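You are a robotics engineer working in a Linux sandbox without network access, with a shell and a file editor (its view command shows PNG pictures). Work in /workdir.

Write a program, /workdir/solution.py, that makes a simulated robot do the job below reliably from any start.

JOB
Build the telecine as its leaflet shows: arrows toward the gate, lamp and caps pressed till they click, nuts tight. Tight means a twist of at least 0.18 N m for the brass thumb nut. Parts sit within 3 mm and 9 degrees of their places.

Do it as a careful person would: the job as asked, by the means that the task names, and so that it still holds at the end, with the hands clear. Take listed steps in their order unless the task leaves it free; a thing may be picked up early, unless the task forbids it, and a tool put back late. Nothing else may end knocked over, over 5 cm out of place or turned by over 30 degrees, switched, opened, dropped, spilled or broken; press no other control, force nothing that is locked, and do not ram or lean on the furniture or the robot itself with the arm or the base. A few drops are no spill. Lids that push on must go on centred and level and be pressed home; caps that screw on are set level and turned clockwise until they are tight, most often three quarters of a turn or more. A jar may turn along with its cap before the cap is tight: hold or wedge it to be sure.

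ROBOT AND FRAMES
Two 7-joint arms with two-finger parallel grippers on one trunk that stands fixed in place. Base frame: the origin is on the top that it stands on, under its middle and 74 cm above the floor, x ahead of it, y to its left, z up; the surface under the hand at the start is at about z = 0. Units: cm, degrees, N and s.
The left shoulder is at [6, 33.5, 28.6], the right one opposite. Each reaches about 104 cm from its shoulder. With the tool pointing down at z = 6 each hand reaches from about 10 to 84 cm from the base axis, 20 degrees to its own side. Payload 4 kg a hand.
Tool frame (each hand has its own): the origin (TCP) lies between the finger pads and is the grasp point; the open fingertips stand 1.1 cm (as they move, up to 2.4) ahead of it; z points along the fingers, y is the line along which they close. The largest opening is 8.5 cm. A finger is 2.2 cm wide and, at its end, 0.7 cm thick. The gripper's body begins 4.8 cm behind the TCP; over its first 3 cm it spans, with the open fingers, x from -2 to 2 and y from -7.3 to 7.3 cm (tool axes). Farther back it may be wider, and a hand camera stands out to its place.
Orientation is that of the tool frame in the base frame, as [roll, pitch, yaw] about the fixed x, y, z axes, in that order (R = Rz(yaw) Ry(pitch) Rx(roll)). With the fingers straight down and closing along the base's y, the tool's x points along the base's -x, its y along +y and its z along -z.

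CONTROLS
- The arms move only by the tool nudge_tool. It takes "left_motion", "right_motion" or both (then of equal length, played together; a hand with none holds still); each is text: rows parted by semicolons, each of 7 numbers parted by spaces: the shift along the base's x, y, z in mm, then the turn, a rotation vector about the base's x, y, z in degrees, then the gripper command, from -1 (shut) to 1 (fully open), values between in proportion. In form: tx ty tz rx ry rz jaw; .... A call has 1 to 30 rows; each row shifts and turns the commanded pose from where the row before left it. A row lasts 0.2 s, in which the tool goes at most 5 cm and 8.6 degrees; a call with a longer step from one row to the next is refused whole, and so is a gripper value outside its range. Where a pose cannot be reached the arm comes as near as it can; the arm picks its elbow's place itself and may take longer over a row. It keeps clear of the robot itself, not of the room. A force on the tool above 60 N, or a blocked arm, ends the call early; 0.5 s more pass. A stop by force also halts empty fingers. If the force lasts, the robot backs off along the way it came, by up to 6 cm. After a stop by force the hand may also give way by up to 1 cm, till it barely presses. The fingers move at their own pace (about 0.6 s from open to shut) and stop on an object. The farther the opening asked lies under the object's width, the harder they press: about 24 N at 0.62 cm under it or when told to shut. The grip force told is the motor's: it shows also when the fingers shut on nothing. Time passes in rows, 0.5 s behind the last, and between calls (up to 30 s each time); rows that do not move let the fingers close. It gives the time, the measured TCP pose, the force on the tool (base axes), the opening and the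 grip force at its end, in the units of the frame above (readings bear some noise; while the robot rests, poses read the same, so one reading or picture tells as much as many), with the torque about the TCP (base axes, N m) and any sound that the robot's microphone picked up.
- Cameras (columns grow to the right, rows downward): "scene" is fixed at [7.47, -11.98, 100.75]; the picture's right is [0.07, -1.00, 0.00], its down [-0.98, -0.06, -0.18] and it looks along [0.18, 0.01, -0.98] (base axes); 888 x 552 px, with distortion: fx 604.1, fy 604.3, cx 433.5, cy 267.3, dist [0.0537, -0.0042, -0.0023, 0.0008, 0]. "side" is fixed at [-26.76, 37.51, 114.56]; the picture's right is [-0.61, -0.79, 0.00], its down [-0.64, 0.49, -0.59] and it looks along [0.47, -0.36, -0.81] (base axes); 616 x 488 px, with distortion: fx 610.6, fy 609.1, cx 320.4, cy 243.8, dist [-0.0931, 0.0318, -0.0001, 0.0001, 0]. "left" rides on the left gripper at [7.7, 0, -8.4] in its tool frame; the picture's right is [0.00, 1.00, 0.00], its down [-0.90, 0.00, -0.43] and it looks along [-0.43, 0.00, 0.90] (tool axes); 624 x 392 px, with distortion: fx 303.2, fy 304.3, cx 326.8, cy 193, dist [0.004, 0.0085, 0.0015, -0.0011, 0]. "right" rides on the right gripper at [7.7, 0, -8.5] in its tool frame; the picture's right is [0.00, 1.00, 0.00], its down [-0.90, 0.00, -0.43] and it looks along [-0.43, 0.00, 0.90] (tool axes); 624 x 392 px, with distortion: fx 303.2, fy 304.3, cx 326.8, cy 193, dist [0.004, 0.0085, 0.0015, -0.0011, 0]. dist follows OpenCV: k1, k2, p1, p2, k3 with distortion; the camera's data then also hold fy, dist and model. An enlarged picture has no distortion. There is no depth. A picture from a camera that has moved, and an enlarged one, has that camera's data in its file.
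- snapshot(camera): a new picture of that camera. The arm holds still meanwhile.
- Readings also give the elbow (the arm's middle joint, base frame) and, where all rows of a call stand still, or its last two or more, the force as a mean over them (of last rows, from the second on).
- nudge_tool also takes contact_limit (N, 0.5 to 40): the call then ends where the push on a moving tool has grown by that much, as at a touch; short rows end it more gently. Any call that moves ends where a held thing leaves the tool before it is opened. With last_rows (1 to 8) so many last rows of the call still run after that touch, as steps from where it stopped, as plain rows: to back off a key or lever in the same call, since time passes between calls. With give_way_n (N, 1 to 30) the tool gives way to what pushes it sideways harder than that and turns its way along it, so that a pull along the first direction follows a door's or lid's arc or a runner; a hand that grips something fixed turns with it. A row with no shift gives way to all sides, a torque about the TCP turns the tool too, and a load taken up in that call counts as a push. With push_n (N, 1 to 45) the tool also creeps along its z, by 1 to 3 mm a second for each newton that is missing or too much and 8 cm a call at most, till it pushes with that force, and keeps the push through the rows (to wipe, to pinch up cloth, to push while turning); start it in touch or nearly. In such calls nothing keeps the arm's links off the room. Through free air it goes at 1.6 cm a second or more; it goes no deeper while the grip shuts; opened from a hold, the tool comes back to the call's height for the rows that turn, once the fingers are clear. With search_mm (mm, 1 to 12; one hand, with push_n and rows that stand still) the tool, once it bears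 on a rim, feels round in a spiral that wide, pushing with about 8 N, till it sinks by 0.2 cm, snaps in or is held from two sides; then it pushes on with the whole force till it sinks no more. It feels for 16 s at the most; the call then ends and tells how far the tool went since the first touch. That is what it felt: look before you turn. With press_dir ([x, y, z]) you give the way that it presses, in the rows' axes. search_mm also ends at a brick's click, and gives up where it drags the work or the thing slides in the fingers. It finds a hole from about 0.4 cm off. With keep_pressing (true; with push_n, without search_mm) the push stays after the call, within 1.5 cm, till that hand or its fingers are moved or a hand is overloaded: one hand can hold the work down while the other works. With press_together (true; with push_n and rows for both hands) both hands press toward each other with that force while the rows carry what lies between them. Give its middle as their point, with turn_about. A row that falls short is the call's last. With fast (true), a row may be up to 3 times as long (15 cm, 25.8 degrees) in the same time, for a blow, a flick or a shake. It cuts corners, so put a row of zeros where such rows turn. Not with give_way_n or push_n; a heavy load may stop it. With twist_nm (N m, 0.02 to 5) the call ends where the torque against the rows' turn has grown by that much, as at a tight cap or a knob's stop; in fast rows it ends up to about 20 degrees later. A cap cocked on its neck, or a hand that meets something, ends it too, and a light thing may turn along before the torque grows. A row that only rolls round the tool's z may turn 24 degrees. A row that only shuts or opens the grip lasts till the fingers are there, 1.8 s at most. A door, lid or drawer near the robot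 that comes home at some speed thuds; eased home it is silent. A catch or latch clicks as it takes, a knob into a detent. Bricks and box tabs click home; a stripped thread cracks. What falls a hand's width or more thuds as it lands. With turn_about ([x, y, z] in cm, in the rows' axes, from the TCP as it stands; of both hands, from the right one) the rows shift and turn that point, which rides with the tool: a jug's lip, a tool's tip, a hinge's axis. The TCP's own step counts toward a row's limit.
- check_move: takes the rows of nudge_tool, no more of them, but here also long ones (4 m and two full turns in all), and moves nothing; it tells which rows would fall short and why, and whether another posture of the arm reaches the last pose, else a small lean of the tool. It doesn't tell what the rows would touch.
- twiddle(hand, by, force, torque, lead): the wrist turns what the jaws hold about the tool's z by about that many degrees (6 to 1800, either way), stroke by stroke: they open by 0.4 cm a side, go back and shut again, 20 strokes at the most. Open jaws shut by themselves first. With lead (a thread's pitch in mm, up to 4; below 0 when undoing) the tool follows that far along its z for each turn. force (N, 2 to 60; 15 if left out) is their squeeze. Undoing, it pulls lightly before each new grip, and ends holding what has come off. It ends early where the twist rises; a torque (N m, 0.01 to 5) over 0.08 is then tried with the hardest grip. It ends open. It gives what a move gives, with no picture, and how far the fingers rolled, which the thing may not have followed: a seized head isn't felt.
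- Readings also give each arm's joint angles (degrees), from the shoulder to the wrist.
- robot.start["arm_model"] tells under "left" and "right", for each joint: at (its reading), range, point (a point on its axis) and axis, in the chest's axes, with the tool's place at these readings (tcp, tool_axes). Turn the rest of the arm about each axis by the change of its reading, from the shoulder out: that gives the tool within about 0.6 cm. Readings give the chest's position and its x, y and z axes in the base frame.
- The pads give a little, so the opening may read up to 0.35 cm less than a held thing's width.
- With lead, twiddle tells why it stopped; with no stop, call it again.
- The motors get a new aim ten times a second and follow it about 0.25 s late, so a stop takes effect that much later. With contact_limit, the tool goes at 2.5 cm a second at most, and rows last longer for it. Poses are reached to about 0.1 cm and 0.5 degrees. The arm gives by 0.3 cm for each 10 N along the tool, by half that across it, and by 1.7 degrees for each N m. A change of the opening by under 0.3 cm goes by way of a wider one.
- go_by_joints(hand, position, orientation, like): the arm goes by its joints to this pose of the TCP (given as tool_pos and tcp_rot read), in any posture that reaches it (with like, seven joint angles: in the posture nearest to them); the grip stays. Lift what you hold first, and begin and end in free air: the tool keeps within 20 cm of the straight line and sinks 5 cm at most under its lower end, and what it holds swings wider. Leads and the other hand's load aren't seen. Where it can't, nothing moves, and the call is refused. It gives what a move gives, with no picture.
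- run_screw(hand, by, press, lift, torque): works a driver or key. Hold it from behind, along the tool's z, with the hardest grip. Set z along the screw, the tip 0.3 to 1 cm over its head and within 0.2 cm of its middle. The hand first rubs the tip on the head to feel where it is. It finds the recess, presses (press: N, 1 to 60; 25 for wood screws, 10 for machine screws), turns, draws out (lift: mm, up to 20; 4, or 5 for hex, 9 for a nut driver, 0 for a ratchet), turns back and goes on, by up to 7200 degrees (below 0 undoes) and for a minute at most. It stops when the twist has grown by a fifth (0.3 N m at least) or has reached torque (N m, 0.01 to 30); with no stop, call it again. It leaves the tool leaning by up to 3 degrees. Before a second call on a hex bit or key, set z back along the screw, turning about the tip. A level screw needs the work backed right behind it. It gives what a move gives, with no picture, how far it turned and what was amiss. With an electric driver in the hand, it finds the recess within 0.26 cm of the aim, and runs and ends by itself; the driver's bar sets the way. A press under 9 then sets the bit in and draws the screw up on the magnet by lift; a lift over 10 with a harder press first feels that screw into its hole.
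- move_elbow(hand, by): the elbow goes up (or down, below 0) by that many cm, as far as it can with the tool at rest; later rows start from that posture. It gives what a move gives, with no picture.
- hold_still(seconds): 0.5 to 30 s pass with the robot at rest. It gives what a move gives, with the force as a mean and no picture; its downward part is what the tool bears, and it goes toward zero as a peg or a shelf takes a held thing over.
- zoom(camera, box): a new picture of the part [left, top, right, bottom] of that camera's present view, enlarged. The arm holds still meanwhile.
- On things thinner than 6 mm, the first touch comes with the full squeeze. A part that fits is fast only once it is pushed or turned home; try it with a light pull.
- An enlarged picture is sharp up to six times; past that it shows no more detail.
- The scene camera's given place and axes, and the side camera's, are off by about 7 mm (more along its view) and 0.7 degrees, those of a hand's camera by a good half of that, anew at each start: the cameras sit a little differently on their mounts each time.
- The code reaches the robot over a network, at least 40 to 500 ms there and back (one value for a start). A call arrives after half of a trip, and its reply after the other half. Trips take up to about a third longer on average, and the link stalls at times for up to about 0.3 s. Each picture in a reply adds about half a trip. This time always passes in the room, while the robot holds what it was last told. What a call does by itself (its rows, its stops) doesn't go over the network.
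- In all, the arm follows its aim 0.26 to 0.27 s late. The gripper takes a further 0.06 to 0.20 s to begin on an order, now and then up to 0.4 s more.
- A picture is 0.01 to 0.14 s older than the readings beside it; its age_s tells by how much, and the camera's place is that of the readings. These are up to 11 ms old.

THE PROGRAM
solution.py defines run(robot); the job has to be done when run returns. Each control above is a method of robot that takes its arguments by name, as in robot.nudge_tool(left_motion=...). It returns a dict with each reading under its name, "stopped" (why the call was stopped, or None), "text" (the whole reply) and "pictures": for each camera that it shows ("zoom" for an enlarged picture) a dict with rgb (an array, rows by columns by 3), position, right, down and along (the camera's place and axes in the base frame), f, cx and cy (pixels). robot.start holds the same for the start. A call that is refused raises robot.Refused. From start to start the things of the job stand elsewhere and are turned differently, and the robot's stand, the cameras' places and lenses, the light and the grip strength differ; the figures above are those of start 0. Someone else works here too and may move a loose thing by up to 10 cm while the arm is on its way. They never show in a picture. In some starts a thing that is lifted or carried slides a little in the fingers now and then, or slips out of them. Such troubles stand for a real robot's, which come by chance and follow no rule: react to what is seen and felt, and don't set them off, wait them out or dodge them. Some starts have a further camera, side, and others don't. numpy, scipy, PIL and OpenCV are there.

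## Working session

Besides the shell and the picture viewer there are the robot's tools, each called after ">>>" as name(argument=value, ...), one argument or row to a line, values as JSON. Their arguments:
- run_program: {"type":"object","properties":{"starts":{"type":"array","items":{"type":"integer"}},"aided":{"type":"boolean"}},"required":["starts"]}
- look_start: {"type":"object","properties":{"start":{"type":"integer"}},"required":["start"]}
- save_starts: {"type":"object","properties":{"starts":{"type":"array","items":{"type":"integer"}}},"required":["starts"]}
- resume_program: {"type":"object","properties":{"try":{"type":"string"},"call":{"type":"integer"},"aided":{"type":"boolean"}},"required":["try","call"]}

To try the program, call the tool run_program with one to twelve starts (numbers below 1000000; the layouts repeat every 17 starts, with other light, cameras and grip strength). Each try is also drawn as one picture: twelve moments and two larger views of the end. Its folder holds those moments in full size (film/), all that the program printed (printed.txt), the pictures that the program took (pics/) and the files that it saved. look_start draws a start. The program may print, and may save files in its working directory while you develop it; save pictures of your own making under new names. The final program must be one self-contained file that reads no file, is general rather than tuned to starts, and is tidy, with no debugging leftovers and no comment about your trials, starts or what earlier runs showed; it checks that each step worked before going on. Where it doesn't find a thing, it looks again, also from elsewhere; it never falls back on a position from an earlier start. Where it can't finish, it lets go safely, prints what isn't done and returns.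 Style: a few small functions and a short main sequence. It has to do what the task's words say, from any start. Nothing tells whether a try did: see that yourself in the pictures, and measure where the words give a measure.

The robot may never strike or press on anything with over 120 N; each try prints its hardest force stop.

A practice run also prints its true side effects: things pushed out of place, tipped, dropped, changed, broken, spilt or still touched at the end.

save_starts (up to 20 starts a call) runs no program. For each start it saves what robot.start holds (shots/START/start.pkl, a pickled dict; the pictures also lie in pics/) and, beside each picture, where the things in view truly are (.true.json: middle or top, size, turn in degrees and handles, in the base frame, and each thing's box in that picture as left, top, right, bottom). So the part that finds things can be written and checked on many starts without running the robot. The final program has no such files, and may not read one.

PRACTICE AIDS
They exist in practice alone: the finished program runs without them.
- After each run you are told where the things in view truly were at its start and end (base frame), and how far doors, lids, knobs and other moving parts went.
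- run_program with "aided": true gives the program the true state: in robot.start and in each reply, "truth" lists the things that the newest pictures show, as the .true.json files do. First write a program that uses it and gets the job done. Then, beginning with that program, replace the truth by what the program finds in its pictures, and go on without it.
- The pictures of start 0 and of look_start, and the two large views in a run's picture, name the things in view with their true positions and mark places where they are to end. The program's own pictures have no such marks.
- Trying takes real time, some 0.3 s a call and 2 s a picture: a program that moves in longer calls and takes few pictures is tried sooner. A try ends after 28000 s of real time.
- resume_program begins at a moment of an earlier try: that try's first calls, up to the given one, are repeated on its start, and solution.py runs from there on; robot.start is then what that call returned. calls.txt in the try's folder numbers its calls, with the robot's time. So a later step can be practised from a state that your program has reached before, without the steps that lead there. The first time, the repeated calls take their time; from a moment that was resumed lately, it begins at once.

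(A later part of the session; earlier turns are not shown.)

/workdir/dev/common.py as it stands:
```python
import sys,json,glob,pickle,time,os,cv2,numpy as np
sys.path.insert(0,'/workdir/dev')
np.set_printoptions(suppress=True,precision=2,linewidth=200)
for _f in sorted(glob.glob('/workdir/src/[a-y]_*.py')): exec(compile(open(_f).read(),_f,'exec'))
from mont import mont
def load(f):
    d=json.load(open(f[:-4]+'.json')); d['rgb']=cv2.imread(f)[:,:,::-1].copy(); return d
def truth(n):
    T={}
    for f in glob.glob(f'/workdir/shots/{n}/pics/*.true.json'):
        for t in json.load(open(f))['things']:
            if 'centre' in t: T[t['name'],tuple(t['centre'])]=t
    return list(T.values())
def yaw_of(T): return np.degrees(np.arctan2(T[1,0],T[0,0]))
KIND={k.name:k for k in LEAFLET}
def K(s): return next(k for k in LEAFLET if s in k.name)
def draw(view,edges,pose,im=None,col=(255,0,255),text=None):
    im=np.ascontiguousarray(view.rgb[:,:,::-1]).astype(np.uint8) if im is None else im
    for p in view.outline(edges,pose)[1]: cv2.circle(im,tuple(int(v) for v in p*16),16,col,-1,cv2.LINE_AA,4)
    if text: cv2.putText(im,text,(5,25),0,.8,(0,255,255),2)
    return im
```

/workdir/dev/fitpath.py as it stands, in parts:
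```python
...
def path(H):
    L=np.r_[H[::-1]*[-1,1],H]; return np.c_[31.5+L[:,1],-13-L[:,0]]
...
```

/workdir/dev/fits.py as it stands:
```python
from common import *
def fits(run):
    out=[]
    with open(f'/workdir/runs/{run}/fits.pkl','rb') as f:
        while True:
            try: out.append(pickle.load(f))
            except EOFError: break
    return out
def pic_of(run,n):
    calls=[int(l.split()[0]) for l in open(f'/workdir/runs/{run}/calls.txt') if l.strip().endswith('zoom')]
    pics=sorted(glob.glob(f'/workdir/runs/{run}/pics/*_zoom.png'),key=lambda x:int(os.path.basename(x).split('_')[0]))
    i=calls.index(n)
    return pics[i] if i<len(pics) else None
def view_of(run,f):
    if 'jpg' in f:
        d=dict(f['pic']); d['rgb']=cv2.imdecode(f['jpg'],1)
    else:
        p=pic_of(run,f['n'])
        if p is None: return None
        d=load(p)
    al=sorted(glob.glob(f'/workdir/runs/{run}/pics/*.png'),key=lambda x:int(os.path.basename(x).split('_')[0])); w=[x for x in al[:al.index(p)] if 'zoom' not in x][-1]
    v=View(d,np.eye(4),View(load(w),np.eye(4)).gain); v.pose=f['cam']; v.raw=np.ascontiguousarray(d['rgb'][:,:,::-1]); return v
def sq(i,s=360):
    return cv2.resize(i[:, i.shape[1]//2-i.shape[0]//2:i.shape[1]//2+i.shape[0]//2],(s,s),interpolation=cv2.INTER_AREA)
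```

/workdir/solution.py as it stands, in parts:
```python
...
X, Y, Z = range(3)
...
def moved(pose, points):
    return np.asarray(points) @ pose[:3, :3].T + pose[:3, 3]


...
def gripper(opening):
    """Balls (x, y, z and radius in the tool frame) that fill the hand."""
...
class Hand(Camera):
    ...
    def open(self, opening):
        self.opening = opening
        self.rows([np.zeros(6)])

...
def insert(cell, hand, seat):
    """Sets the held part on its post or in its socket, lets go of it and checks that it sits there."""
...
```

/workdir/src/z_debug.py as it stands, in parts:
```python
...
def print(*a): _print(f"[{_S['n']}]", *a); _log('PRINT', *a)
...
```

```bash
cd /workdir && cat > dev/tmp.py <<'E'
import pickle, numpy as np, re, collections
o = pickle.load(open('/workdir/runs/022_start13/probe.pkl','rb'))
for what in ('own','other','trunk'):
    xs=[x for x in o if x['what']==what and ('in reach' in x['text'] or re.search(r'row 2 \(row 2: the arm would meet', x['text']))]
    print(what, len(xs))
    for lo in np.arange(-1,3.5,0.5):
        s=[x for x in xs if lo<=x['gap']<lo+.5]
        bad=[x for x in s if 'short' in x['text']]
        print(f'  {lo:4.1f} n={len(s)} refused={len(bad)} balls bad', sorted(int(x['ball']) for x in bad), 'ok', sorted(int(x['ball']) for x in s if 'short' not in x['text']))
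import sys; sys.path.insert(0,'/workdir')
import solution as S
for i,b in enumerate(S.gripper(4)): print(i,b.round(2))
E
python3 dev/tmp.py
```

```text
own 194
  -1.0 n=13 refused=13 balls bad [0, 0, 0, 0, 13, 17, 17, 17, 17, 17, 17, 17, 29] ok []
  -0.5 n=20 refused=19 balls bad [0, 0, 0, 0, 0, 0, 0, 12, 12, 12, 13, 13, 17, 17, 17, 17, 17, 29, 30] ok [17]
   0.0 n=21 refused=18 balls bad [0, 0, 0, 0, 0, 0, 13, 13, 17, 17, 17, 17, 17, 17, 17, 17, 29, 30] ok [17, 17, 34]
   0.5 n=20 refused=11 balls bad [0, 12, 12, 17, 17, 17, 17, 17, 17, 17, 29] ok [0, 0, 0, 12, 17, 17, 17, 17, 34]
   1.0 n=19 refused=8 balls bad [12, 12, 17, 17, 17, 29, 29, 30] ok [0, 0, 0, 0, 0, 0, 0, 12, 17, 17, 17]
   1.5 n=23 refused=3 balls bad [0, 17, 30] ok [0, 0, 0, 0, 0, 0, 0, 0, 12, 12, 13, 13, 13, 17, 17, 17, 29, 29, 30, 33]
   2.0 n=28 refused=0 balls bad [] ok [0, 0, 0, 0, 0, 0, 0, 0, 0, 0, 0, 0, 0, 12, 12, 17, 17, 17, 17, 17, 17, 17, 17, 17, 30, 30, 30, 30]
   2.5 n=31 refused=2 balls bad [17, 36] ok [0, 0, 0, 0, 0, 0, 0, 0, 0, 0, 0, 12, 12, 13, 13, 14, 17, 17, 17, 17, 17, 17, 17, 17, 17, 29, 31, 34, 34]
   3.0 n=19 refused=0 balls bad [] ok [0, 0, 0, 0, 12, 17, 17, 17, 17, 17, 17, 17, 17, 30, 30, 30, 34, 36, 36]
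other 219
  -1.0 n=27 refused=26 balls bad [8, 8, 8, 8, 12, 12, 12, 13, 13, 13, 14, 14, 16, 25, 25, 25, 25, 29, 29, 29, 34, 34, 38, 38, 39, 39] ok [39]
  -0.5 n=35 refused=31 balls bad [0, 8, 8, 8, 12, 12, 13, 13, 14, 14, 14, 14, 14, 14, 16, 16, 25, 29, 29, 29, 31, 33, 34, 34, 34, 34, 34, 36, 37, 38, 38] ok [34, 36, 39, 39]
   0.0 n=33 refused=32 balls bad [0, 0, 0, 8, 8, 8, 8, 12, 12, 13, 14, 14, 14, 14, 16, 16, 16, 16, 17, 17, 25, 25, 25, 33, 34, 34, 36, 37, 38, 39, 41, 41] ok [25]
   0.5 n=29 refused=14 balls bad [0, 8, 12, 13, 13, 14, 14, 14, 17, 17, 31, 31, 33, 33] ok [0, 0, 8, 8, 12, 14, 14, 16, 16, 17, 25, 25, 29, 34, 39]
   1.0 n=22 refused=8 balls bad [8, 12, 12, 14, 16, 31, 31, 33] ok [0, 0, 8, 8, 14, 16, 17, 25, 29, 31, 34, 36, 39, 39]
   1.5 n=23 refused=3 balls bad [12, 38, 39] ok [0, 0, 8, 8, 13, 14, 14, 14, 14, 16, 17, 17, 17, 25, 25, 34, 34, 37, 38, 39]
   2.0 n=18 refused=1 balls bad [8] ok [0, 0, 8, 14, 25, 30, 30, 30, 31, 31, 33, 34, 34, 34, 34, 34, 38]
   2.5 n=18 refused=1 balls bad [12] ok [0, 8, 12, 12, 13, 14, 14, 17, 17, 17, 25, 25, 25, 30, 34, 34, 36]
   3.0 n=14 refused=0 balls bad [] ok [8, 8, 8, 13, 17, 25, 25, 29, 30, 31, 33, 34, 37, 38]
trunk 251
  -1.0 n=30 refused=13 balls bad [1, 2, 12, 12, 12, 17, 31, 34, 34, 37, 40, 44, 44] ok [0, 8, 12, 14, 14, 14, 14, 14, 14, 29, 29, 31, 31, 31, 31, 34, 40]
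  -0.5 n=31 refused=7 balls bad [29, 29, 30, 34, 34, 44, 44] ok [0, 0, 0, 12, 12, 12, 12, 14, 14, 14, 14, 14, 17, 19, 29, 29, 31, 31, 31, 33, 34, 36, 37, 42]
   0.0 n=31 refused=3 balls bad [12, 14, 25] ok [0, 0, 8, 8, 8, 12, 12, 13, 14, 14, 14, 14, 14, 16, 16, 16, 19, 29, 29, 29, 31, 31, 31, 34, 34, 34, 34, 40]
   0.5 n=27 refused=6 balls bad [13, 13, 17, 30, 30, 30] ok [0, 0, 0, 2, 9, 12, 14, 14, 14, 14, 15, 15, 16, 16, 17, 17, 29, 31, 36, 43, 43]
   1.0 n=22 refused=4 balls bad [1, 12, 14, 42] ok [0, 0, 2, 4, 13, 13, 13, 14, 17, 17, 17, 25, 25, 29, 31, 34, 37, 44]
   1.5 n=38 refused=7 balls bad [2, 8, 17, 29, 34, 41, 42] ok [0, 0, 0, 0, 0, 0, 8, 8, 8, 8, 12, 12, 12, 13, 13, 13, 14, 14, 14, 17, 17, 25, 25, 25, 29, 31, 33, 33, 34, 34, 34]
   2.0 n=29 refused=2 balls bad [0, 8] ok [0, 0, 8, 8, 8, 8, 12, 13, 13, 13, 17, 17, 17, 21, 21, 25, 25, 25, 31, 31, 32, 34, 34, 34, 34, 34, 44]
   2.5 n=25 refused=2 balls bad [17, 34] ok [0, 0, 0, 0, 8, 8, 8, 8, 8, 12, 12, 12, 13, 14, 17, 17, 17, 17, 25, 25, 34, 34, 37]
   3.0 n=18 refused=2 balls bad [8, 30] ok [0, 0, 8, 13, 15, 17, 17, 17, 17, 25, 25, 25, 25, 29, 30, 34]
0 [-0.72  2.38  1.85  0.38]
1 [-0.68  2.42  1.13  0.42]
2 [-0.5   2.6   0.23  0.6 ]
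3 [-0.42  2.68 -0.77  0.68]
4 [0.   2.38 1.85 0.38]
5 [0.   2.42 1.13 0.42]
6 [0.   2.6  0.23 0.6 ]
7 [ 0.    2.68 -0.77  0.68]
8 [0.72 2.38 1.85 0.38]
9 [0.68 2.42 1.13 0.42]
10 [0.5  2.6  0.23 0.6 ]
11 [ 0.42  2.68 -0.77  0.68]
12 [ 0.    3.55 -2.47  1.5 ]
13 [ 0.   4.1 -4.6  1.8]
14 [ 0.   4.5 -7.   2. ]
15 [ 0.   1.5 -7.   2.3]
16 [  5.    2.5 -16.    2.8]
17 [-0.72 -2.38  1.85  0.38]
18 [-0.68 -2.42  1.13  0.42]
19 [-0.5  -2.6   0.23  0.6 ]
20 [-0.42 -2.68 -0.77  0.68]
21 [ 0.   -2.38  1.85  0.38]
22 [ 0.   -2.42  1.13  0.42]
23 [ 0.   -2.6   0.23  0.6 ]
24 [ 0.   -2.68 -0.77  0.68]
25 [ 0.72 -2.38  1.85  0.38]
26 [ 0.68 -2.42  1.13  0.42]
27 [ 0.5  -2.6   0.23  0.6 ]
28 [ 0.42 -2.68 -0.77  0.68]
29 [ 0.   -3.55 -2.47  1.5 ]
30 [ 0.  -4.1 -4.6  1.8]
31 [ 0.  -4.5 -7.   2. ]
32 [ 0.  -1.5 -7.   2.3]
33 [  5.   -2.5 -16.    2.8]
34 [  7.8   0.  -10.    2.1]
35 [  5.    0.  -11.5   1.6]
36 [  0.    0.  -11.5   4. ]
37 [  0.    0.  -17.    4.8]
38 [  0.    0.  -22.    4.8]
39 [  0.    0.  -27.    4.8]
```

```bash
cd /workdir && cat > dev/tmp.py <<'E'
import pickle, numpy as np, re, collections
import sys; sys.path.insert(0,'/workdir')
import solution as S
o = pickle.load(open('/workdir/runs/022_start13/probe.pkl','rb'))
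G=S.gripper(4)
for what in ('own','other'):
    xs=[x for x in o if x['what']==what and ('in reach' in x['text'] or re.search(r'row 2 \(row 2: the arm would meet the robot', x['text']))]
    rows=[]
    for x in xs:
        if x['ball']>=40: continue
        b=S.moved(x['pose'],G[x['ball'],:3])
        m=re.search(r'short by ([\d.]+) cm',x['text'])
        rows.append((b[2],x['gap'],float(m.group(1)) if m else 0,x['ball'],np.degrees(np.arctan2(b[1]+33.3,b[0]-6))))
    rows=np.array(rows)
    for z0,z1 in ((0,2),(2,4),(4,7),(7,11),(11,16),(16,22),(22,40)):
        s=rows[(rows[:,0]>=z0)&(rows[:,0]<z1)]
        s=s[np.argsort(s[:,1])]
        print(what,z0,z1,' '.join(f"{r[1]:.1f}{'X(%.1f)'%r[2] if r[2] else ''}" for r in s if r[1]>-0.2 and (r[1]<2.2 or r[2])))
E
python3 dev/tmp.py
```

```text
own 0 2 
own 2 4 -0.2X(7.1) -0.2X(1.5) -0.1X(2.0) -0.0 -0.0X(0.7) 0.1X(2.7) 0.2X(5.3) 0.2X(2.6) 0.3X(3.4) 0.4X(5.9) 0.4X(8.8) 0.4 0.4 0.5X(4.8) 0.6X(5.1) 0.8 0.8X(12.8) 0.8 0.9 0.9 1.0 1.1X(1.7) 1.1 1.4 1.4X(3.1) 1.4 1.6 1.7 1.7 1.8 1.8 1.9X(7.0) 1.9 2.0 2.0 2.2
own 4 7 -0.1X(1.6) 0.1X(8.2) 0.2X(1.0) 0.4X(1.4) 0.4X(0.9) 0.6X(1.3) 0.8X(1.5) 1.1X(0.3) 1.2X(15.5) 1.3 1.6 1.7X(12.8) 1.9 1.9 2.0 2.0 2.1
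own 7 11 -0.1X(2.0) -0.1X(2.8) -0.0X(1.8) 0.2X(6.7) 0.3X(1.5) 0.5X(0.6) 0.8 0.8 1.0X(0.7) 1.3X(1.0) 1.6 1.6 1.6 1.7 2.0 2.1 2.9X(13.1)
own 11 16 -0.1X(2.3) 0.1X(8.6) 0.1X(2.0) 0.2X(1.3) 0.3X(1.1) 0.4X(4.5) 0.6X(0.7) 0.6X(3.2) 0.8X(6.1) 0.8X(0.4) 1.0 1.0X(4.3) 1.1 1.1 1.2 1.2 1.2 1.3 1.9 1.9X(2.8) 2.0 2.0 2.1 2.1 2.2
own 16 22 -0.2X(1.3) -0.2X(2.9) -0.0X(1.2) 0.9 1.0X(0.3) 1.1X(0.3) 1.2X(12.9) 1.6 1.8 1.9 1.9 2.0
own 22 40 0.2 0.8 1.6 2.7X(6.8)
other 0 2 0.5X(0.6) 0.5X(1.4) 0.6X(1.7) 0.9 0.9X(1.0) 1.7 2.1
other 2 4 -0.1X(4.2) -0.1X(2.8) -0.0X(1.8) -0.0X(1.7) 0.0X(2.9) 0.0X(4.2) 0.1X(1.5) 0.1X(0.7) 0.1X(0.9) 0.2X(1.2) 0.4X(0.9) 0.4 0.5 0.6 0.8 0.8X(4.4) 1.0 1.0 1.0 1.0 1.1 1.2 1.3 1.4X(3.6) 1.5 1.6 1.7 1.7 1.8 1.8 2.0 2.1
other 4 7 -0.1X(3.3) 0.1X(3.2) 0.3X(3.4) 0.6X(3.0) 0.6X(8.6) 1.2 1.3X(5.5) 1.9X(1.9) 2.0 2.8X(0.8)
other 7 11 -0.2X(7.7) -0.1X(3.3) -0.1X(5.7) 0.0X(2.9) 0.2X(1.5) 0.2X(1.1) 0.2X(1.0) 0.3X(1.4) 0.4X(1.4) 0.4X(1.7) 0.6X(0.7) 0.6X(0.9) 0.7X(0.5) 0.7X(8.2) 0.8 0.9 0.9 0.9X(5.1) 1.0 1.1X(0.4) 1.4 1.7 1.9 1.9 2.0 2.1X(2.8)
other 11 16 -0.1X(2.8) -0.1X(1.4) -0.1X(5.9) 0.1X(0.9) 0.5X(1.2) 0.7X(0.6) 0.8 1.2 1.3X(1.0) 1.7 1.9 2.2
other 16 22 -0.2X(5.7) -0.0X(1.5) 0.1X(4.9) 0.4X(0.7) 0.4X(2.4) 0.7X(7.2) 1.0X(4.4) 1.0 1.0X(10.1) 1.0X(7.8) 1.3 1.5 1.5 1.6 1.8 2.1 2.2
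other 22 40 -0.1X(5.0) -0.1 -0.0X(3.7) -0.0X(1.2) 0.3X(1.4) 0.3X(3.0) 0.4X(1.1) 0.5 0.7 0.7 0.9 1.2 1.3 1.4 1.7 1.8X(0.9) 1.8X(1.0) 1.9 1.9 2.0
```

```bash
cd /workdir && ls dev shots | head -120 | tr '\n' ' '; cat dev/t_plan.py dev/t_fall.py dev/t_why.py dev/ed.py
```

```text
dev: colours.py common.py drops.py ed.py fitpath.py fitpath2.py fits.py fix0.npy grid.py kin.py lg.sh meas.py mont.py slips.py t_deck.py t_diff.py t_diff2.py t_fall.py t_id.py t_kin.py t_lean.py t_meas.py t_ondeck.py t_part.py t_plan.py t_real.py t_rec.py t_side.py t_sim.py t_slide.py t_things.py t_why.py tmp.py v0.py x_drop.py x_inject.py x_miss.py x_probe2.py x_resume.py  shots: 0 1 10 11 12 13 14 15 16 17 18 19 2 20 21 22 23 24 25 26 28 29 3 30 31 32 33 34 35 36 37 4 5 6 7 8 9 exec(open('/workdir/dev/common.py').read())
class R: pass
def setup(n):
    r=R(); r.start=pickle.load(open(f'shots/{n}/start.pkl','rb')); c=Cell(r); tb=c.table
    ns=[m for m in (n%17,n%17+17,n%17+34) if os.path.exists(f'shots/{m}')]
    T=[]
    for t in sum((truth(m) for m in ns),[]):
        if not any(u['name']==t['name'] and norm(np.subtract(u['centre'],t['centre']))<1 for u in T): T.append(t)
    b=[t for t in T if t['name']=='telecine base'][-1]; tb.deck=shift(*b['centre'][:2])@turn(Z,b['yaw'])
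    if n%17==10: T.append(dict(name='black roller cap',centre=[7.2,-43.8,.8],yaw=0))
    for m in ns:
        pic=load(f'shots/{m}/pics/000_scene.png'); v=View(pic,np.eye(4)); d=spot_decks(v)[0]
        tb.take_in(View(pic,inv(v.pose)@tb.deck@inv(d)@v.pose))
    for t in T:
        if t['name'] in KIND:
            k=KIND[t['name']]; tb.things=[x for x in tb.things if norm(x.at[:2]-t['centre'][:2])>2.5]
            tb.things.append(Thing(k.colour,shift(*t['centre'])@turn(Z,t.get('yaw',0)+{'red':90,'blue':180}.get(k.colour,0)),3,3,kind=k))
            tb.bare|=(norm(GRID[...,:2]-t['centre'][:2],axis=-1)<3.5)
    hull=np.zeros(tb.bare.shape,np.uint8); cv2.fillConvexPoly(hull,cv2.convexHull(np.argwhere(ndimage.binary_opening(tb.bare,iterations=3))[:,::-1].astype(np.int32)),1)
    D=cdist(GRID[...,:2].reshape(-1,2),[(6,33),(6,-33),(.5,0)]).reshape(*hull.shape,3)-[5,5,6.5]
    tb.bare|=(hull>0)&(D.min(-1)>0)&(GRID[...,0]<42)&(GRID[...,1]<15)
    tb.take_in(View(dict(pic,rgb=pic['rgb']*0),np.eye(4)))
    for h in c.hands: h.joints=h.posture(parked(h)); h.pose=parked(h)
    return c
def tl(T): return round(np.degrees(np.arcsin(T[Z,X])))
if __name__=='__main__':
  for n in map(int,sys.argv[1:]):
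    c=setup(n); tb=c.table; out=[]; t0=time.time()
    for k in LEAFLET:
        for seat in k.seats:
            ps=[x for x in tb.things if x.kind is k]
            if not ps: out.append('none'); continue
            p=ps[0]; o=k.name.split()[0][:4]+':'
            for it in range(3):
                try: h,g,goal=c.plan(p,seat)
                except Setback as e: o+='FAIL%s'%p.at[:2]; break
                cost=c.carry({h:c.planner(h,p) for h in c.hands},p,lambda _:tb.seat_poses(k,seat),k.grips,1)
                c.working=h; h.calibrated=True; o+='%s%s(%.0f)'%(h.name[0].upper(),tl(p.pose@g) or '',cost[0])
                for G in (p.pose@g,(cost[3] if goal is None else goal)@g):
                    rt=c.planner(h).route(above(G),[]) or None; o+='!' if rt is None else '+'*(len(rt)-1)
                    h.pose=above(G); h.joints=h.posture(h.pose)
                if goal is None: break
                o+='>%s'%goal[:2,3].round(); p.pose=goal
            tb.things.remove(p); tb.seated.append((k,seat)); out.append(o)
    print(n,'%.0fs'%(time.time()-t0),*out,flush=True)
import sys; sys.path.insert(0,'/workdir/dev')
src=open('/workdir/dev/t_plan.py').read().split("if __name__")[0]; exec(src)
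exec(open('/workdir/dev/drops.py').read().replace('from fits import *',''))
from multiprocessing import Pool
from fits import sq
D=drops()
def one(i):
    d=D[i]; k=KIND[d['kind']]; t=d['truth']; rng=np.random.default_rng(i); t0=time.time()
    o=f"{i} {k.name[:6]} {t['centre']} t{t['tilt']}: "
    if not d['close']: return o+'no close'
    c=setup(int(d['run'].split('start')[1])); tb=c.table; tb.deck=d['deck']; tb.seated=[(KIND[a],next(x for x in KIND[a].seats if x==s)) for a,s in d['seated']]
    tb.things=[x for x in tb.things if x.kind is None]
    for u in d['all']:
        if u['name'] in KIND and 'centre' in u and norm(np.subtract(u['centre'],t['centre']))>.5 and all(norm(u['centre']-tb.seat_pose(s)[:3,3])>1 for _,s in tb.seated) and all(norm(x.at-u['centre'])>1 for x in tb.things):
            tb.things.append(Thing(KIND[u['name']].colour,shift(*u['centre']),min(u['size'][:2]),max(u['size'][:2])+.3))
    w,v=map(unpack,d['close'][0]); v.gain=w.gain; keep=list(tb.things); tb.take_in(w); tb.things=keep
    place=np.r_[t['centre'][:2]+rng.normal(0,.7 if t['centre'][2]>4 else .3,2),5.4 if t['centre'][2]>4 else 1.4]
    P=recognise(v,k,place,{k}); P=P and P.pose
    cv2.imwrite(f'/tmp/fall_{i}.png',sq(v.raw if P is None else draw(v,k.edges,P,v.raw.copy(),text=''),320))
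    if P is None: return o+'NOT RECOGNISED'
    o+='err %.1f tilt %.0f (%.0fs) '%(norm(P[:3,3]-t['centre']),np.degrees(np.arccos(np.clip(P[2,2],-1,1))),time.time()-t0)
    p=tb.add(k,P); seat=k.seats[-1]
    for it in range(5):
        try: h,g,goal=c.plan(p,seat)
        except Setback as e:
            o+='FAIL'; RR=[]
            for h in c.hands:
                pl=c.planner(h,p)
                for ti in TILTS:
                    for g,r in grips(p,ti,YAWS if not k.round and p.pose[2,2]>.999 else k.grips):
                        Q=[h.posture(x) for x in np.linspace(p.pose@g,above(p.pose@g),4)]
                        if all(q is not None for q in Q):
                            G=np.min([[x.min() for x in pl.gaps(q,k.extent(g[:3,Y])+PLAY)] for q in Q],0); RR.append((np.minimum(G-(.1,.4,-1),0).sum(),h.name[0],ti,g[:3,1].round(1),round(r[2,2]),G))
            for r in sorted(RR,key=lambda r:-r[0])[:3]: o+='\n    '+' '.join(map(str,r[1:]))
            break
        c.working=h; h.calibrated=True; o+=' %s%s'%(h.name[0].upper(),tl(p.pose@g))
        if goal is None: break
        o+='>%d,up%.0f'%(tl(goal@g),goal[2,2]); p.pose=goal@(BOTTOM if k.reversible and goal[2,2]<-.9 else TOP)
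    return o+' %.0fs'%(time.time()-t0)
if __name__=='__main__':
    for r in Pool(2).imap(one,list(map(int,sys.argv[1:])) or range(len(D))): print(r,flush=True)
import sys
exec(open('/workdir/dev/t_plan.py').read().split("if __name__")[0])
c=setup(int(sys.argv[1])); k=K(sys.argv[2]); print(c.hands[1].shoulder)
for p in [x for x in c.table.things if x.kind is k]:
    R=[]
    for h in c.hands:
        pl=c.planner(h,p)
        for ti in TILTS:
            for g,r in grips(p,ti,YAWS if not k.round and p.pose[2,2]>.999 else k.grips):
                Q=[h.posture(x) for x in np.linspace(p.pose@g,above(p.pose@g),4)]
                if Q[0] is not None:
                    G=np.min([[x.min() for x in pl.gaps(q,k.extent(g[:3,Y])+PLAY)] for q in Q if q is not None],0); R.append((np.minimum(G-(.1,3,-1),0).sum(),h.name[0],ti,round(yaw_of(p.pose@g)),G,pl.approach(p.pose@g,k.extent(g[:3,Y])),Q[0].round(),None if Q[-1] is None else Q[-1].round()))
    print(p.at)
    for r in sorted(R,key=lambda r:-r[0])[:12]: print(*r[1:])
def sub(f,a,b,n=1):
    f='/workdir/src/'+next(x for x in __import__('os').listdir('/workdir/src') if x.startswith(f)); s=open(f).read(); assert s.count(a)==n,(f,a,s.count(a)); open(f,'w').write(s.replace(a,b))
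def cut(f,a,b,new):
    f='/workdir/src/'+next(x for x in __import__('os').listdir('/workdir/src') if x.startswith(f)); s=open(f).read(); i=s.index(a); j=s.index(b,i+1) if b else len(s); open(f,'w').write(s[:i]+new+s[j:])
```

```bash
cd /workdir && cat dev/t_sim.py; cat dev/lg.sh; cat src/z_debug.py; ls runs | tail -30; ls runs/021_start156
```

```text
"""Kinematic rehearsal with close looks; reports least distance to tripod bar. usage: t_sim.py jitter layouts..."""
import sys
src=open('/workdir/dev/t_plan.py').read().split("if __name__")[0]; exec(src)
from multiprocessing import Pool
def sim(arg):
    n,seed=arg; rng=np.random.default_rng(seed*100+n); t0=time.time()
    c=setup(n); tb=c.table; c.robot.Refused=KeyError
    T=sum((truth(m) for m in (n,n+17,n+34) if os.path.exists(f'shots/{m}')),[])
    off=next((np.subtract(t['centre'][:2],ref) for nm,ref in (('black trackball ring',(42,29.5)),('grading console case',(31.5,51)),('tripod pan bar',(23.1,-81.1)),('white trackball ring',(33,29.5))) for t in T if t['name']==nm))
    bar=np.c_[np.linspace((11.5,-54.3,32.2),(17,-85,37),30)+(*off,0),np.full(30,1.4)]
    S=dict(least=(99,''),legs=0,swings=0,what=''); out=[]
    def note(h,qs,op):
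        for q in qs: S['least']=min(S['least'],(round(apart(h.body(q,op),bar).min(),1),S['what']+h.name[0]+str(q.round())+str(h.frames(q)[1][:3,3].round())+'%.1f'%tb.headroom(h.body(q,op)[:-5]).min()))
    for h in c.hands:
        h.calibrated=True; h.width=5
        def swing(pose,h=h):
            q=h.posture(pose); note(h,np.linspace(h.joints,q,25),5); h.joints,h.pose=q,pose; S['legs']+=1
        h.swing=swing
    def hov(h,pose):
        S['swings']+=1; c.travel(h,above(pose)); note(h,[h.posture(p) for p in np.linspace(pose,above(pose),6)],5)
    if seed:
        for x in [x for x in tb.things if x.kind]:
            for _ in range(30):
                p=x.at+np.r_[rng.uniform(-9,9,2),0] if seed%2 else np.r_[off+(rng.uniform(0,30),rng.uniform(-47,-35)),x.at[2]]
                if tb.room_at(p[None])[0]>2.5 and tb.gaps(np.r_[p,2][None],tb.solids(x))[0]>1.5 and (seed%2 or rng.random()<.05): x.pose=placed(p,turn(Z,rng.uniform(0,360))); break
    for k in LEAFLET:
        for seat in k.seats:
            ps=[x for x in tb.things if x.kind is k]
            if not ps: continue
            p=ps[0]; fails=0
            while fails<6:
                S['what']=k.name.split()[0]+str(p.at[:2].round())
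                try:
                    h,pose=c.reach(lambda yaw,tilt: above(shift(*p.at)@tool(yaw,tilt)),5); hov(h,pose)
                    h,g,goal=c.plan(p,seat); hov(h,p.pose@g)
                    goals=tb.seat_poses(k,seat) if goal is None else [goal]
                    cost,i=c.planner(h,p).best([x@g for x in goals],4); hov(h,goals[i]@g)
                    if goal is None: break
                    p.pose=goal; out.append('>'); fails+=1
                except Setback as e:
                    fails+=1+5*('no hand' in str(e)); out.append(f"[{S['what']}: {e}]")
            tb.things.remove(p); tb.seated.append((k,seat))
    return f"{n} s{seed} bar {S['least']} swings {S['swings']} legs {S['legs']} {time.time()-t0:.0f}s "+''.join(out)
if __name__=='__main__':
    seeds=list(map(int,sys.argv[1].split(','))); ns=list(map(int,sys.argv[2:])) or range(17)
    for r in Pool(2).imap(sim,[(n,s) for s in seeds for n in ns]): print(r.replace('np.float64',''),flush=True)
#!/bin/sh
# lg.sh run from to
awk -v a=$2 -v b=$3 '{n=substr($1,2)+0; if(n>=a&&n<=b)print}' /workdir/runs/$1/log.txt | grep -v "${4:-things\|settle}" | sed 's/  */ /g; s/\[-\?1[78][0-9]\.[0-9], /[/' | cut -c1-${5:-230}


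# ======== development tail
import time as _time, pickle as _pickle, os as _os, traceback as _tb, sys as _sys
np.set_printoptions(suppress=True, precision=2, linewidth=200)
_S = dict(t=0, n=0, k=0)
def _yaw(T): return round(float(np.degrees(np.arctan2(T[1, 0], T[0, 0]))), 1)
def _p(T): return None if T is None else f'{T[:3, 3]} y{_yaw(T)} t{np.degrees(np.arcsin(np.clip(T[2, 0], -1, 1))):.1f}'
_print = print
def _log(*a):
    with open('log.txt', 'a') as f: _print(f"[{_S['n']} {_S['t']:.0f}]", *a, file=f)
def print(*a): _print(f"[{_S['n']}]", *a); _log('PRINT', *a)
class _Robot:
    def __init__(s, r): s.r = r; s.start = r.start; s.Refused = r.Refused
    def __getattr__(s, name):
        def call(**k):
            _S['n'] += 1
            try: r = getattr(s.r, name)(**k)
            except s.Refused as e:
                _log('  REFUSED', name, {a: np.round(b, 1) if isinstance(b, list) else b for a, b in k.items()}, e); raise
            _S['t'] = r.get('t') or _S['t']
            if name in ('snapshot', 'zoom'): _S['truth'] = r.get('truth')
            h = k.get('hand') or next((x for x in ('left', 'right') if x + '_motion' in k), None)
            if name == 'check_move':
                if 'every row' not in r['text']: _log('  CHECK', r['text'])
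            elif h:
                extra = [l for l in r['text'].split('\n') if not l.startswith(('left_', 'right_', 'chest', 't:', 'left joints', 'right joints'))]
                fr = [f.name for f in _tb.extract_stack()[:-1] if f.name not in ('rows', 'w', 'call')][-2:]
                _log('   .', h[0], '/'.join(fr), r[h + '_tool_pos'], r[h + '_tcp_rot'], 'F', r[h + '_ft_force'], 'w', r[h + '_grip_width'], r[h + '_grasp_force'],
                     'q' + str(np.round(r[h + '_joint angles'])) if name == 'go_by_joints' or r['stopped'] else '', *extra)
            return r
        return call
def _wrap(name, show, owner=None):
    f = getattr(owner, name) if owner else globals()[name]
    def w(*a, **k):
        r = f(*a, **k); show(r, *a, **k); return r
    setattr(owner, name, w) if owner else globals().__setitem__(name, w)
def _fit(r, view, kind, poses, reach, freedom=None):
    who = [f.name for f in _tb.extract_stack() if f.name not in ('w', '_fit', 'measure', '<genexpr>', '<listcomp>')][-1]
    with open('fits.pkl', 'ab') as f: _pickle.dump(dict(n=_S['n'], who=who, kind=kind.name, poses=np.array(poses), reach=reach, freedom=freedom, merit=r.merit, share=r.share, pose=r.pose, cam=view.pose, truth=_S.get('truth')), f)
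    _log('  fit', who, kind.name, f'{r.merit:.1f} {r.share:.2f}', _p(r.pose), 'up', r.pose[2, :3].round(1), *(['d', change_between(poses[0], r.pose)] if who != 'identify' else []))
_wrap('fit_part', _fit)
def _true(kind, place):
    T = [t for t in _S.get('truth') or [] if t['name'] == kind.name and 'centre' in t]
    return min(((t['centre'], t.get('yaw'), t['tilt']) for t in T), key=lambda t: norm(t[0] - place), default='')
_wrap('recognise', lambda r, v, kind, place, d: _log(' SEEN', kind.name, place, '->', *([_p(r.pose), r.pose[2, :3].round(1), '%.1f %.2f' % r[:2]] if r else [None]), 'TRUE', _true(kind, place)))
_wrap('fit_deck', lambda r, v, *a, **k: _log('  deck', len(v), _p(r[0]), f'{r[2]:.2f}', change_between(np.eye(4), r[1]) if 'camera_freedom' in k else ''))
_wrap('plan', lambda r, c, part, seat: _log(' PLAN', part.kind.name, r[0].name, _p(part.pose @ r[1]), '->', _p(r[2])), Cell)
_wrap('install', lambda r, c, kind, seat: _log('DONE', kind.name, seat))
_wrap('take_in', lambda r, t, v: _log('    things', *[f"{x.colour[:3]}{'!' if x.kind else ''}({x.at[0]:.0f},{x.at[1]:.0f},{x.width:.1f})" for x in t.things]), Table)
_run = run
def run(robot):
    t0 = _time.time()
    try: _run(_Robot(robot))
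    except Exception: print('CRASH', _tb.format_exc())
    print('END t', _S['t'], 'wall', round(_time.time() - t0), 'cpu', round(_time.process_time()))
def _route(r, s, goal, barred):
    if len(r) != 1:
        Q = [s.hand.joints, *map(s.hand.posture, r or [goal])]
        lg = lambda q: np.array([g.min() for g in s.gaps(q, max(s.hand.width, 3))])
        _log('  ROUTE', len(r), 'ends', lg(Q[0]), lg(Q[-1]), 'least', np.min([lg(q) for a, b in zip(Q, Q[1:]) for q in np.linspace(a, b, 20)], 0))
_wrap('route', _route, Planner)
018_start20
019_start0
019_start13
019_start16
019_start9
020_start119
020_start120
020_start121
020_start122
020_start126
020_start127
020_start128
020_start130
020_start131
020_start132
020_start133
020_start134
021_start137
021_start139
021_start140
021_start141
021_start142
021_start146
021_start150
021_start152
021_start156
021_start157
021_start158
021_start163
022_start13
calls.txt
film
film.png
fits.pkl
log.txt
pics
printed.txt
solution.py
```

```bash
cd /workdir && python3 dev/t_why.py 3 blue 2>&1 | cut -c1-220; nproc
```

```text
[  6.   -33.02  28.56]
[  5.9 -43.5   1.6]
r -50 6 [1.42 0.8  1.96] (np.float64(27.408523527406228), np.float64(3.5000000000000004)) [-18.  53.   0. 141.  30.  38.  -9.] [-14.  30.   0. 132.  16.  67.   6.]
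r -50 -9 [-1.32  1.9   1.17] (np.float64(inf), np.float64(3.698206736442334)) [-30.  52.   0. 137.  25.  42.  -5.] [-27.  32.   0. 127.  15.  70.   7.]
r -40 -24 [ 1.14  2.5  -3.78] (np.float64(inf), np.float64(4.278460969082653)) [-45.  44.   0. 140.  23.  36.  -3.] [-42.  24.   0. 130.  13.  65.   9.]
l -50 21 [ 1.75 -0.93  0.31] (np.float64(inf), np.float64(3.698206736442333)) [ 71.  83.   0.  26. -52.  76. -76.] [ 67.  74.   0.  26. -50.  85. -81.]
l 50 -159 [ 1.82 -0.93  0.31] (np.float64(inf), np.float64(3.6982067364423346)) [ 71.  83.   0.  26. -52.  76. 104.] [ 67.  74.   0.  26. -50.  85.  99.]
l -40 21 [ 1.84 -1.2   0.39] (inf, np.float64(3.698206736442333)) [ 74.  80.   0.  26. -42.  75. -84.] None
l 40 -159 [ 1.84 -1.2   0.39] (inf, np.float64(3.6982067364423346)) [ 74.  80.   0.  26. -42.  75.  96.] None
l 40 -144 [ 1.86 -2.74 -0.93] (np.float64(inf), np.float64(4.278460969082652)) [ 75.  69.   0.  51. -48.  54.  96.] [ 72.  58.   0.  54. -44.  62.  92.]
l -40 36 [ 1.86 -2.74 -0.93] (np.float64(inf), np.float64(4.278460969082653)) [ 75.  69.   0.  51. -48.  54. -84.] [ 72.  58.   0.  54. -44.  62. -88.]
l -30 36 [ 1.86 -2.81 -0.39] (np.float64(inf), np.float64(4.278460969082653)) [ 79.  70.   0.  44. -33.  57. -99.] [  76.   60.    0.   45.  -30.   66. -102.]
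r 60 -144 [ 1.81 -2.64 -1.39] (inf, np.float64(4.278460969082652)) [ 15.  65.   0. 143.  33.  35. 163.] None
l 60 -144 [ 1.81 -2.64 -1.39] (np.float64(inf), np.float64(4.278460969082652)) [ 69.  75.   0.  57. -75.  60. 123.] [ 64.  62.   0.  63. -69.  66. 118.]
2
```

View /workdir/shots/3/pics/000_scene.png

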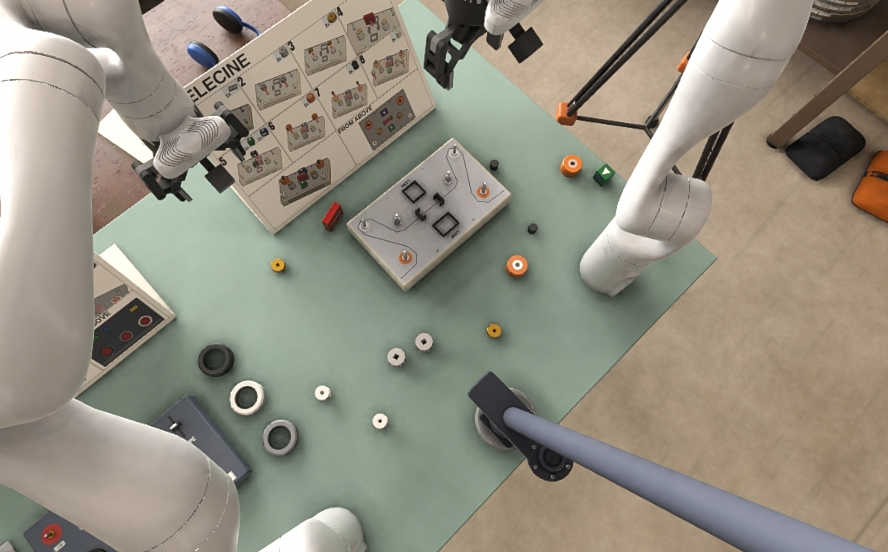

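```bash
cd /workdir && for d in runs/*; do s=${d##*start}; if [ $((s%17)) = 3 ] && [ -f $d/log.txt ]; then echo == $d; grep -h "PLAN blue\|PLAN green\|CHECK\|PRINT" $d/log.txt | sed 's/  */ /g' | cut -c1-200 | head -14; fi; done | tail -90
```

```text
[326 825] CHECK right hand would fall short: row 4, 5, 6 (row 4: the arm would meet the robot's body; short by 0.7 cm and 0.0 degrees; no clear posture reaches the last pose from here; it does with th
[326 825] PRINT Setback: the right hand does not reach down there.
[332 829] PRINT Setback: no hand can take the blue lamp block.
[338 834] PRINT Setback: no hand can take the blue lamp block.
[344 839] PRINT Setback: no hand can take the blue lamp block.
[350 844] PRINT Setback: no hand can take the blue lamp block.
[356 849] PRINT Setback: no hand can take the blue lamp block.
[362 854] PRINT Setback: no hand can take the blue lamp block.
[368 859] PRINT Setback: no hand can take the blue lamp block.
[374 864] PRINT Setback: no hand can take the blue lamp block.
[380 869] PRINT Setback: no hand can take the blue lamp block.
== runs/016_start105
[64 124] PRINT INJECT steel sprocket [28. -1. 15.]
[65 125] PRINT Setback: the steel sprocket has slipped out.
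[88 152] PRINT Setback: the steel sprocket has slipped out.
[143 223] PRINT INJECT brass thumb nut [ 36. -22. 15.]
[144 224] PRINT Setback: the brass thumb nut has slipped out.
[184 296] PRINT INJECT brass thumb nut [ 33. -17. 15.]
[185 298] PRINT Setback: the brass thumb nut has slipped out.
[246 418] PRINT INJECT brass thumb nut [ 37. -18. 15.]
[247 420] PRINT Setback: the brass thumb nut has slipped out.
[509 1169] PLAN green lens block left [ 18.89 -45.62 3.71] y85.5 t-40.0 -> [36.5 5. 1.6] y-45.0 t0.0
[543 1243] PLAN green lens block left [36.41 4.82 3.56] y-135.9 t0.0 -> None
[575 1300] PLAN blue lamp block right [ 7.22 -43.44 3.56] y4.8 t-50.0 -> [21.5 2. 1.6] y0.0 t0.0
[577 1307] CHECK right hand would fall short: row 5, 6 (row 5: the arm would meet the robot's body; short by 2.1 cm and 0.0 degrees; no clear posture reaches the last pose from here; it does with the 
[577 1307] PRINT Setback: the right hand does not reach down there.
== runs/017_start20
[269 699] PLAN green lens block left [ 18.87 -45.6 3.71] y85.9 t-40.0 -> [36.5 5. 1.6] y-45.0 t0.0
[303 767] PLAN green lens block left [36.54 4.79 3.56] y-123.9 t0.0 -> None
[340 820] PLAN blue lamp block right [ 7.2 -43.37 3.56] y6.3 t-50.0 -> [23. 3.5 1.6] y-15.0 t0.0
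[342 828] CHECK right hand would fall short: row 4, 5, 6 (row 4: the arm would meet the robot's body; short by 1.2 cm and 0.0 degrees; no clear posture reaches the last pose from here; it does with th
[342 828] PRINT Setback: the right hand does not reach down there.
[348 832] PRINT Setback: no hand can take the blue lamp block.
[354 840] PRINT Setback: no hand can take the blue lamp block.
[360 847] PRINT Setback: no hand can take the blue lamp block.
[366 855] PRINT Setback: no hand can take the blue lamp block.
[372 860] PRINT Setback: no hand can take the blue lamp block.
[378 869] PRINT Setback: no hand can take the blue lamp block.
[384 875] PRINT Setback: no hand can take the blue lamp block.
[386 889] PRINT Not fitted: blue lamp block, orange cleaning roller, orange cleaning roller, black roller cap, black roller cap, white guide roller, white guide roller.
[386 889] PRINT END t 888.9 wall 1387 cpu 65
== runs/018_start20
[25 851] PLAN blue lamp block right [ 7.17 -43.42 3.56] y5.2 t-50.0 -> [23. 3.5 1.6] y-15.0 t0.0
[27 860] CHECK right hand would fall short: row 4, 5, 6 (row 4: the arm would meet the robot's body; short by 0.4 cm and 0.0 degrees; no clear posture reaches the last pose from here; it does with the
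[27 860] PRINT Setback: the right hand does not reach down there.
[33 864] PLAN blue lamp block right [ 7.18 -43.71 3.53] y-8.7 t-50.0 -> [23. 3.5 1.6] y0.0 t0.0
[56 906] PLAN blue lamp block right [22.73 3.64 3.49] y74.7 t0.0 -> None
[90 950] PRINT The telecine is built.
[90 950] PRINT END t 949.9 wall 203 cpu 24
== runs/020_start122
[253 677] PLAN green lens block left [ 18.94 -45.6 3.71] y84.6 t-40.0 -> [36.5 5. 1.6] y-45.0 t0.0
[289 754] PLAN green lens block left [36.58 5.03 3.56] y-124.9 t0.0 -> None
[335 822] PLAN blue lamp block right [ 7.11 -43.42 3.56] y6.8 t-50.0 -> [36.5 5. 1.6] y-30.0 t0.0
[338 833] CHECK right hand would fall short: row 4, 5, 6 (row 4: the arm would meet the robot's body; short by 1.4 cm and 0.0 degrees; no clear posture reaches the last pose from here; it does with th
[338 833] PRINT Setback: the right hand does not reach down there.
[344 837] PLAN blue lamp block right [ 7.13 -43.77 3.53] y-9.9 t-50.0 -> [36.5 5. 1.6] y-15.0 t0.0
[369 880] PLAN blue lamp block right [36.43 5.21 3.49] y58.9 t0.0 -> None
[417 940] PRINT Setback: the fingers missed the orange cleaning roller.
[637 1208] PRINT The telecine is built.
[637 1208] PRINT END t 1207.5 wall 2057 cpu 67
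== runs/021_start139
[278 742] PLAN green lens block left [ 18.91 -45.59 3.71] y84.5 t-40.0 -> [36.5 5. 1.6] y-45.0 t0.0
[289 776] PRINT Setback: the fingers missed the green lens block.
[304 805] PLAN green lens block right [ 19.83 -37.37 3.79] y-0.9 t-20.0 -> None
[346 851] PLAN blue lamp block right [ 7.16 -43.4 3.56] y6.5 t-50.0 -> [36.5 5. 1.6] y165.0 t0.0
[348 855] CHECK right hand would fall short: row 4, 5, 6 (row 4: the arm would meet the robot's body; short by 1.2 cm and 0.0 degrees; no clear posture reaches the last pose from here; it does with th
[348 855] PRINT Setback: the right hand does not reach down there.
[354 859] PRINT Setback: no hand can take the blue lamp block.
[360 864] PRINT Setback: no hand can take the blue lamp block.
[366 869] PRINT Setback: no hand can take the blue lamp block.
[372 874] PRINT Setback: no hand can take the blue lamp block.
[378 878] PRINT Setback: no hand can take the blue lamp block.
[384 884] PRINT Setback: no hand can take the blue lamp block.
[390 888] PRINT Setback: no hand can take the blue lamp block.
[392 901] PRINT Not fitted: blue lamp block, orange cleaning roller, orange cleaning roller, black roller cap, black roller cap, white guide roller, white guide roller.
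== runs/021_start156
[161 412] PRINT Setback: the brass thumb nut has slipped out.
[294 724] PLAN green lens block left [ 18.94 -45.6 3.71] y84.5 t-40.0 -> [36.5 5. 1.6] y-60.0 t0.0
[317 784] PRINT Setback: the green lens block has slipped out.
[336 810] PLAN green lens block right [ 13.73 -37.5 2.76] y-12.3 t-40.0 -> [36.5 5. 1.3] y-150.0 t-0.0
[346 829] PRINT Setback: the green lens block has slipped out.
[361 840] PLAN green lens block left [ 15.49 -38.37 2.73] y52.4 t-40.0 -> [36.5 5. 1.3] y-135.0 t-0.0
[366 858] CHECK left hand would fall short: row 4, 5, 6 (row 4: the arm would meet the robot's body; short by 0.7 cm and 0.0 degrees; no clear posture reaches the last pose from here; it does with the
[366 858] PRINT Setback: the left hand does not reach down there.
[375 873] PLAN green lens block left [ 15.71 -38.06 2.58] y-127.5 t50.0 -> [36.5 5. 1.3] y-60.0 t-90.0
[380 897] CHECK left hand would fall short: row 5, 6 (row 5: the arm would meet the robot's body; short by 1.0 cm and 0.0 degrees; no clear posture reaches the last pose from here; it does with the to
[380 897] PRINT Setback: the left hand does not reach down there.
[389 919] PLAN green lens block left [ 15.35 -38.54 2.8 ] y-127.5 t30.0 -> [36.5 5. 1.3] y30.0 t0.0
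[394 940] CHECK left hand would fall short: row 3, 4, 5, 6 (row 3: the arm would meet the robot's body; short by 2.2 cm and 0.0 degrees; no clear posture reaches the last pose from here)
[394 940] PRINT Setback: the left hand does not reach down there.
```

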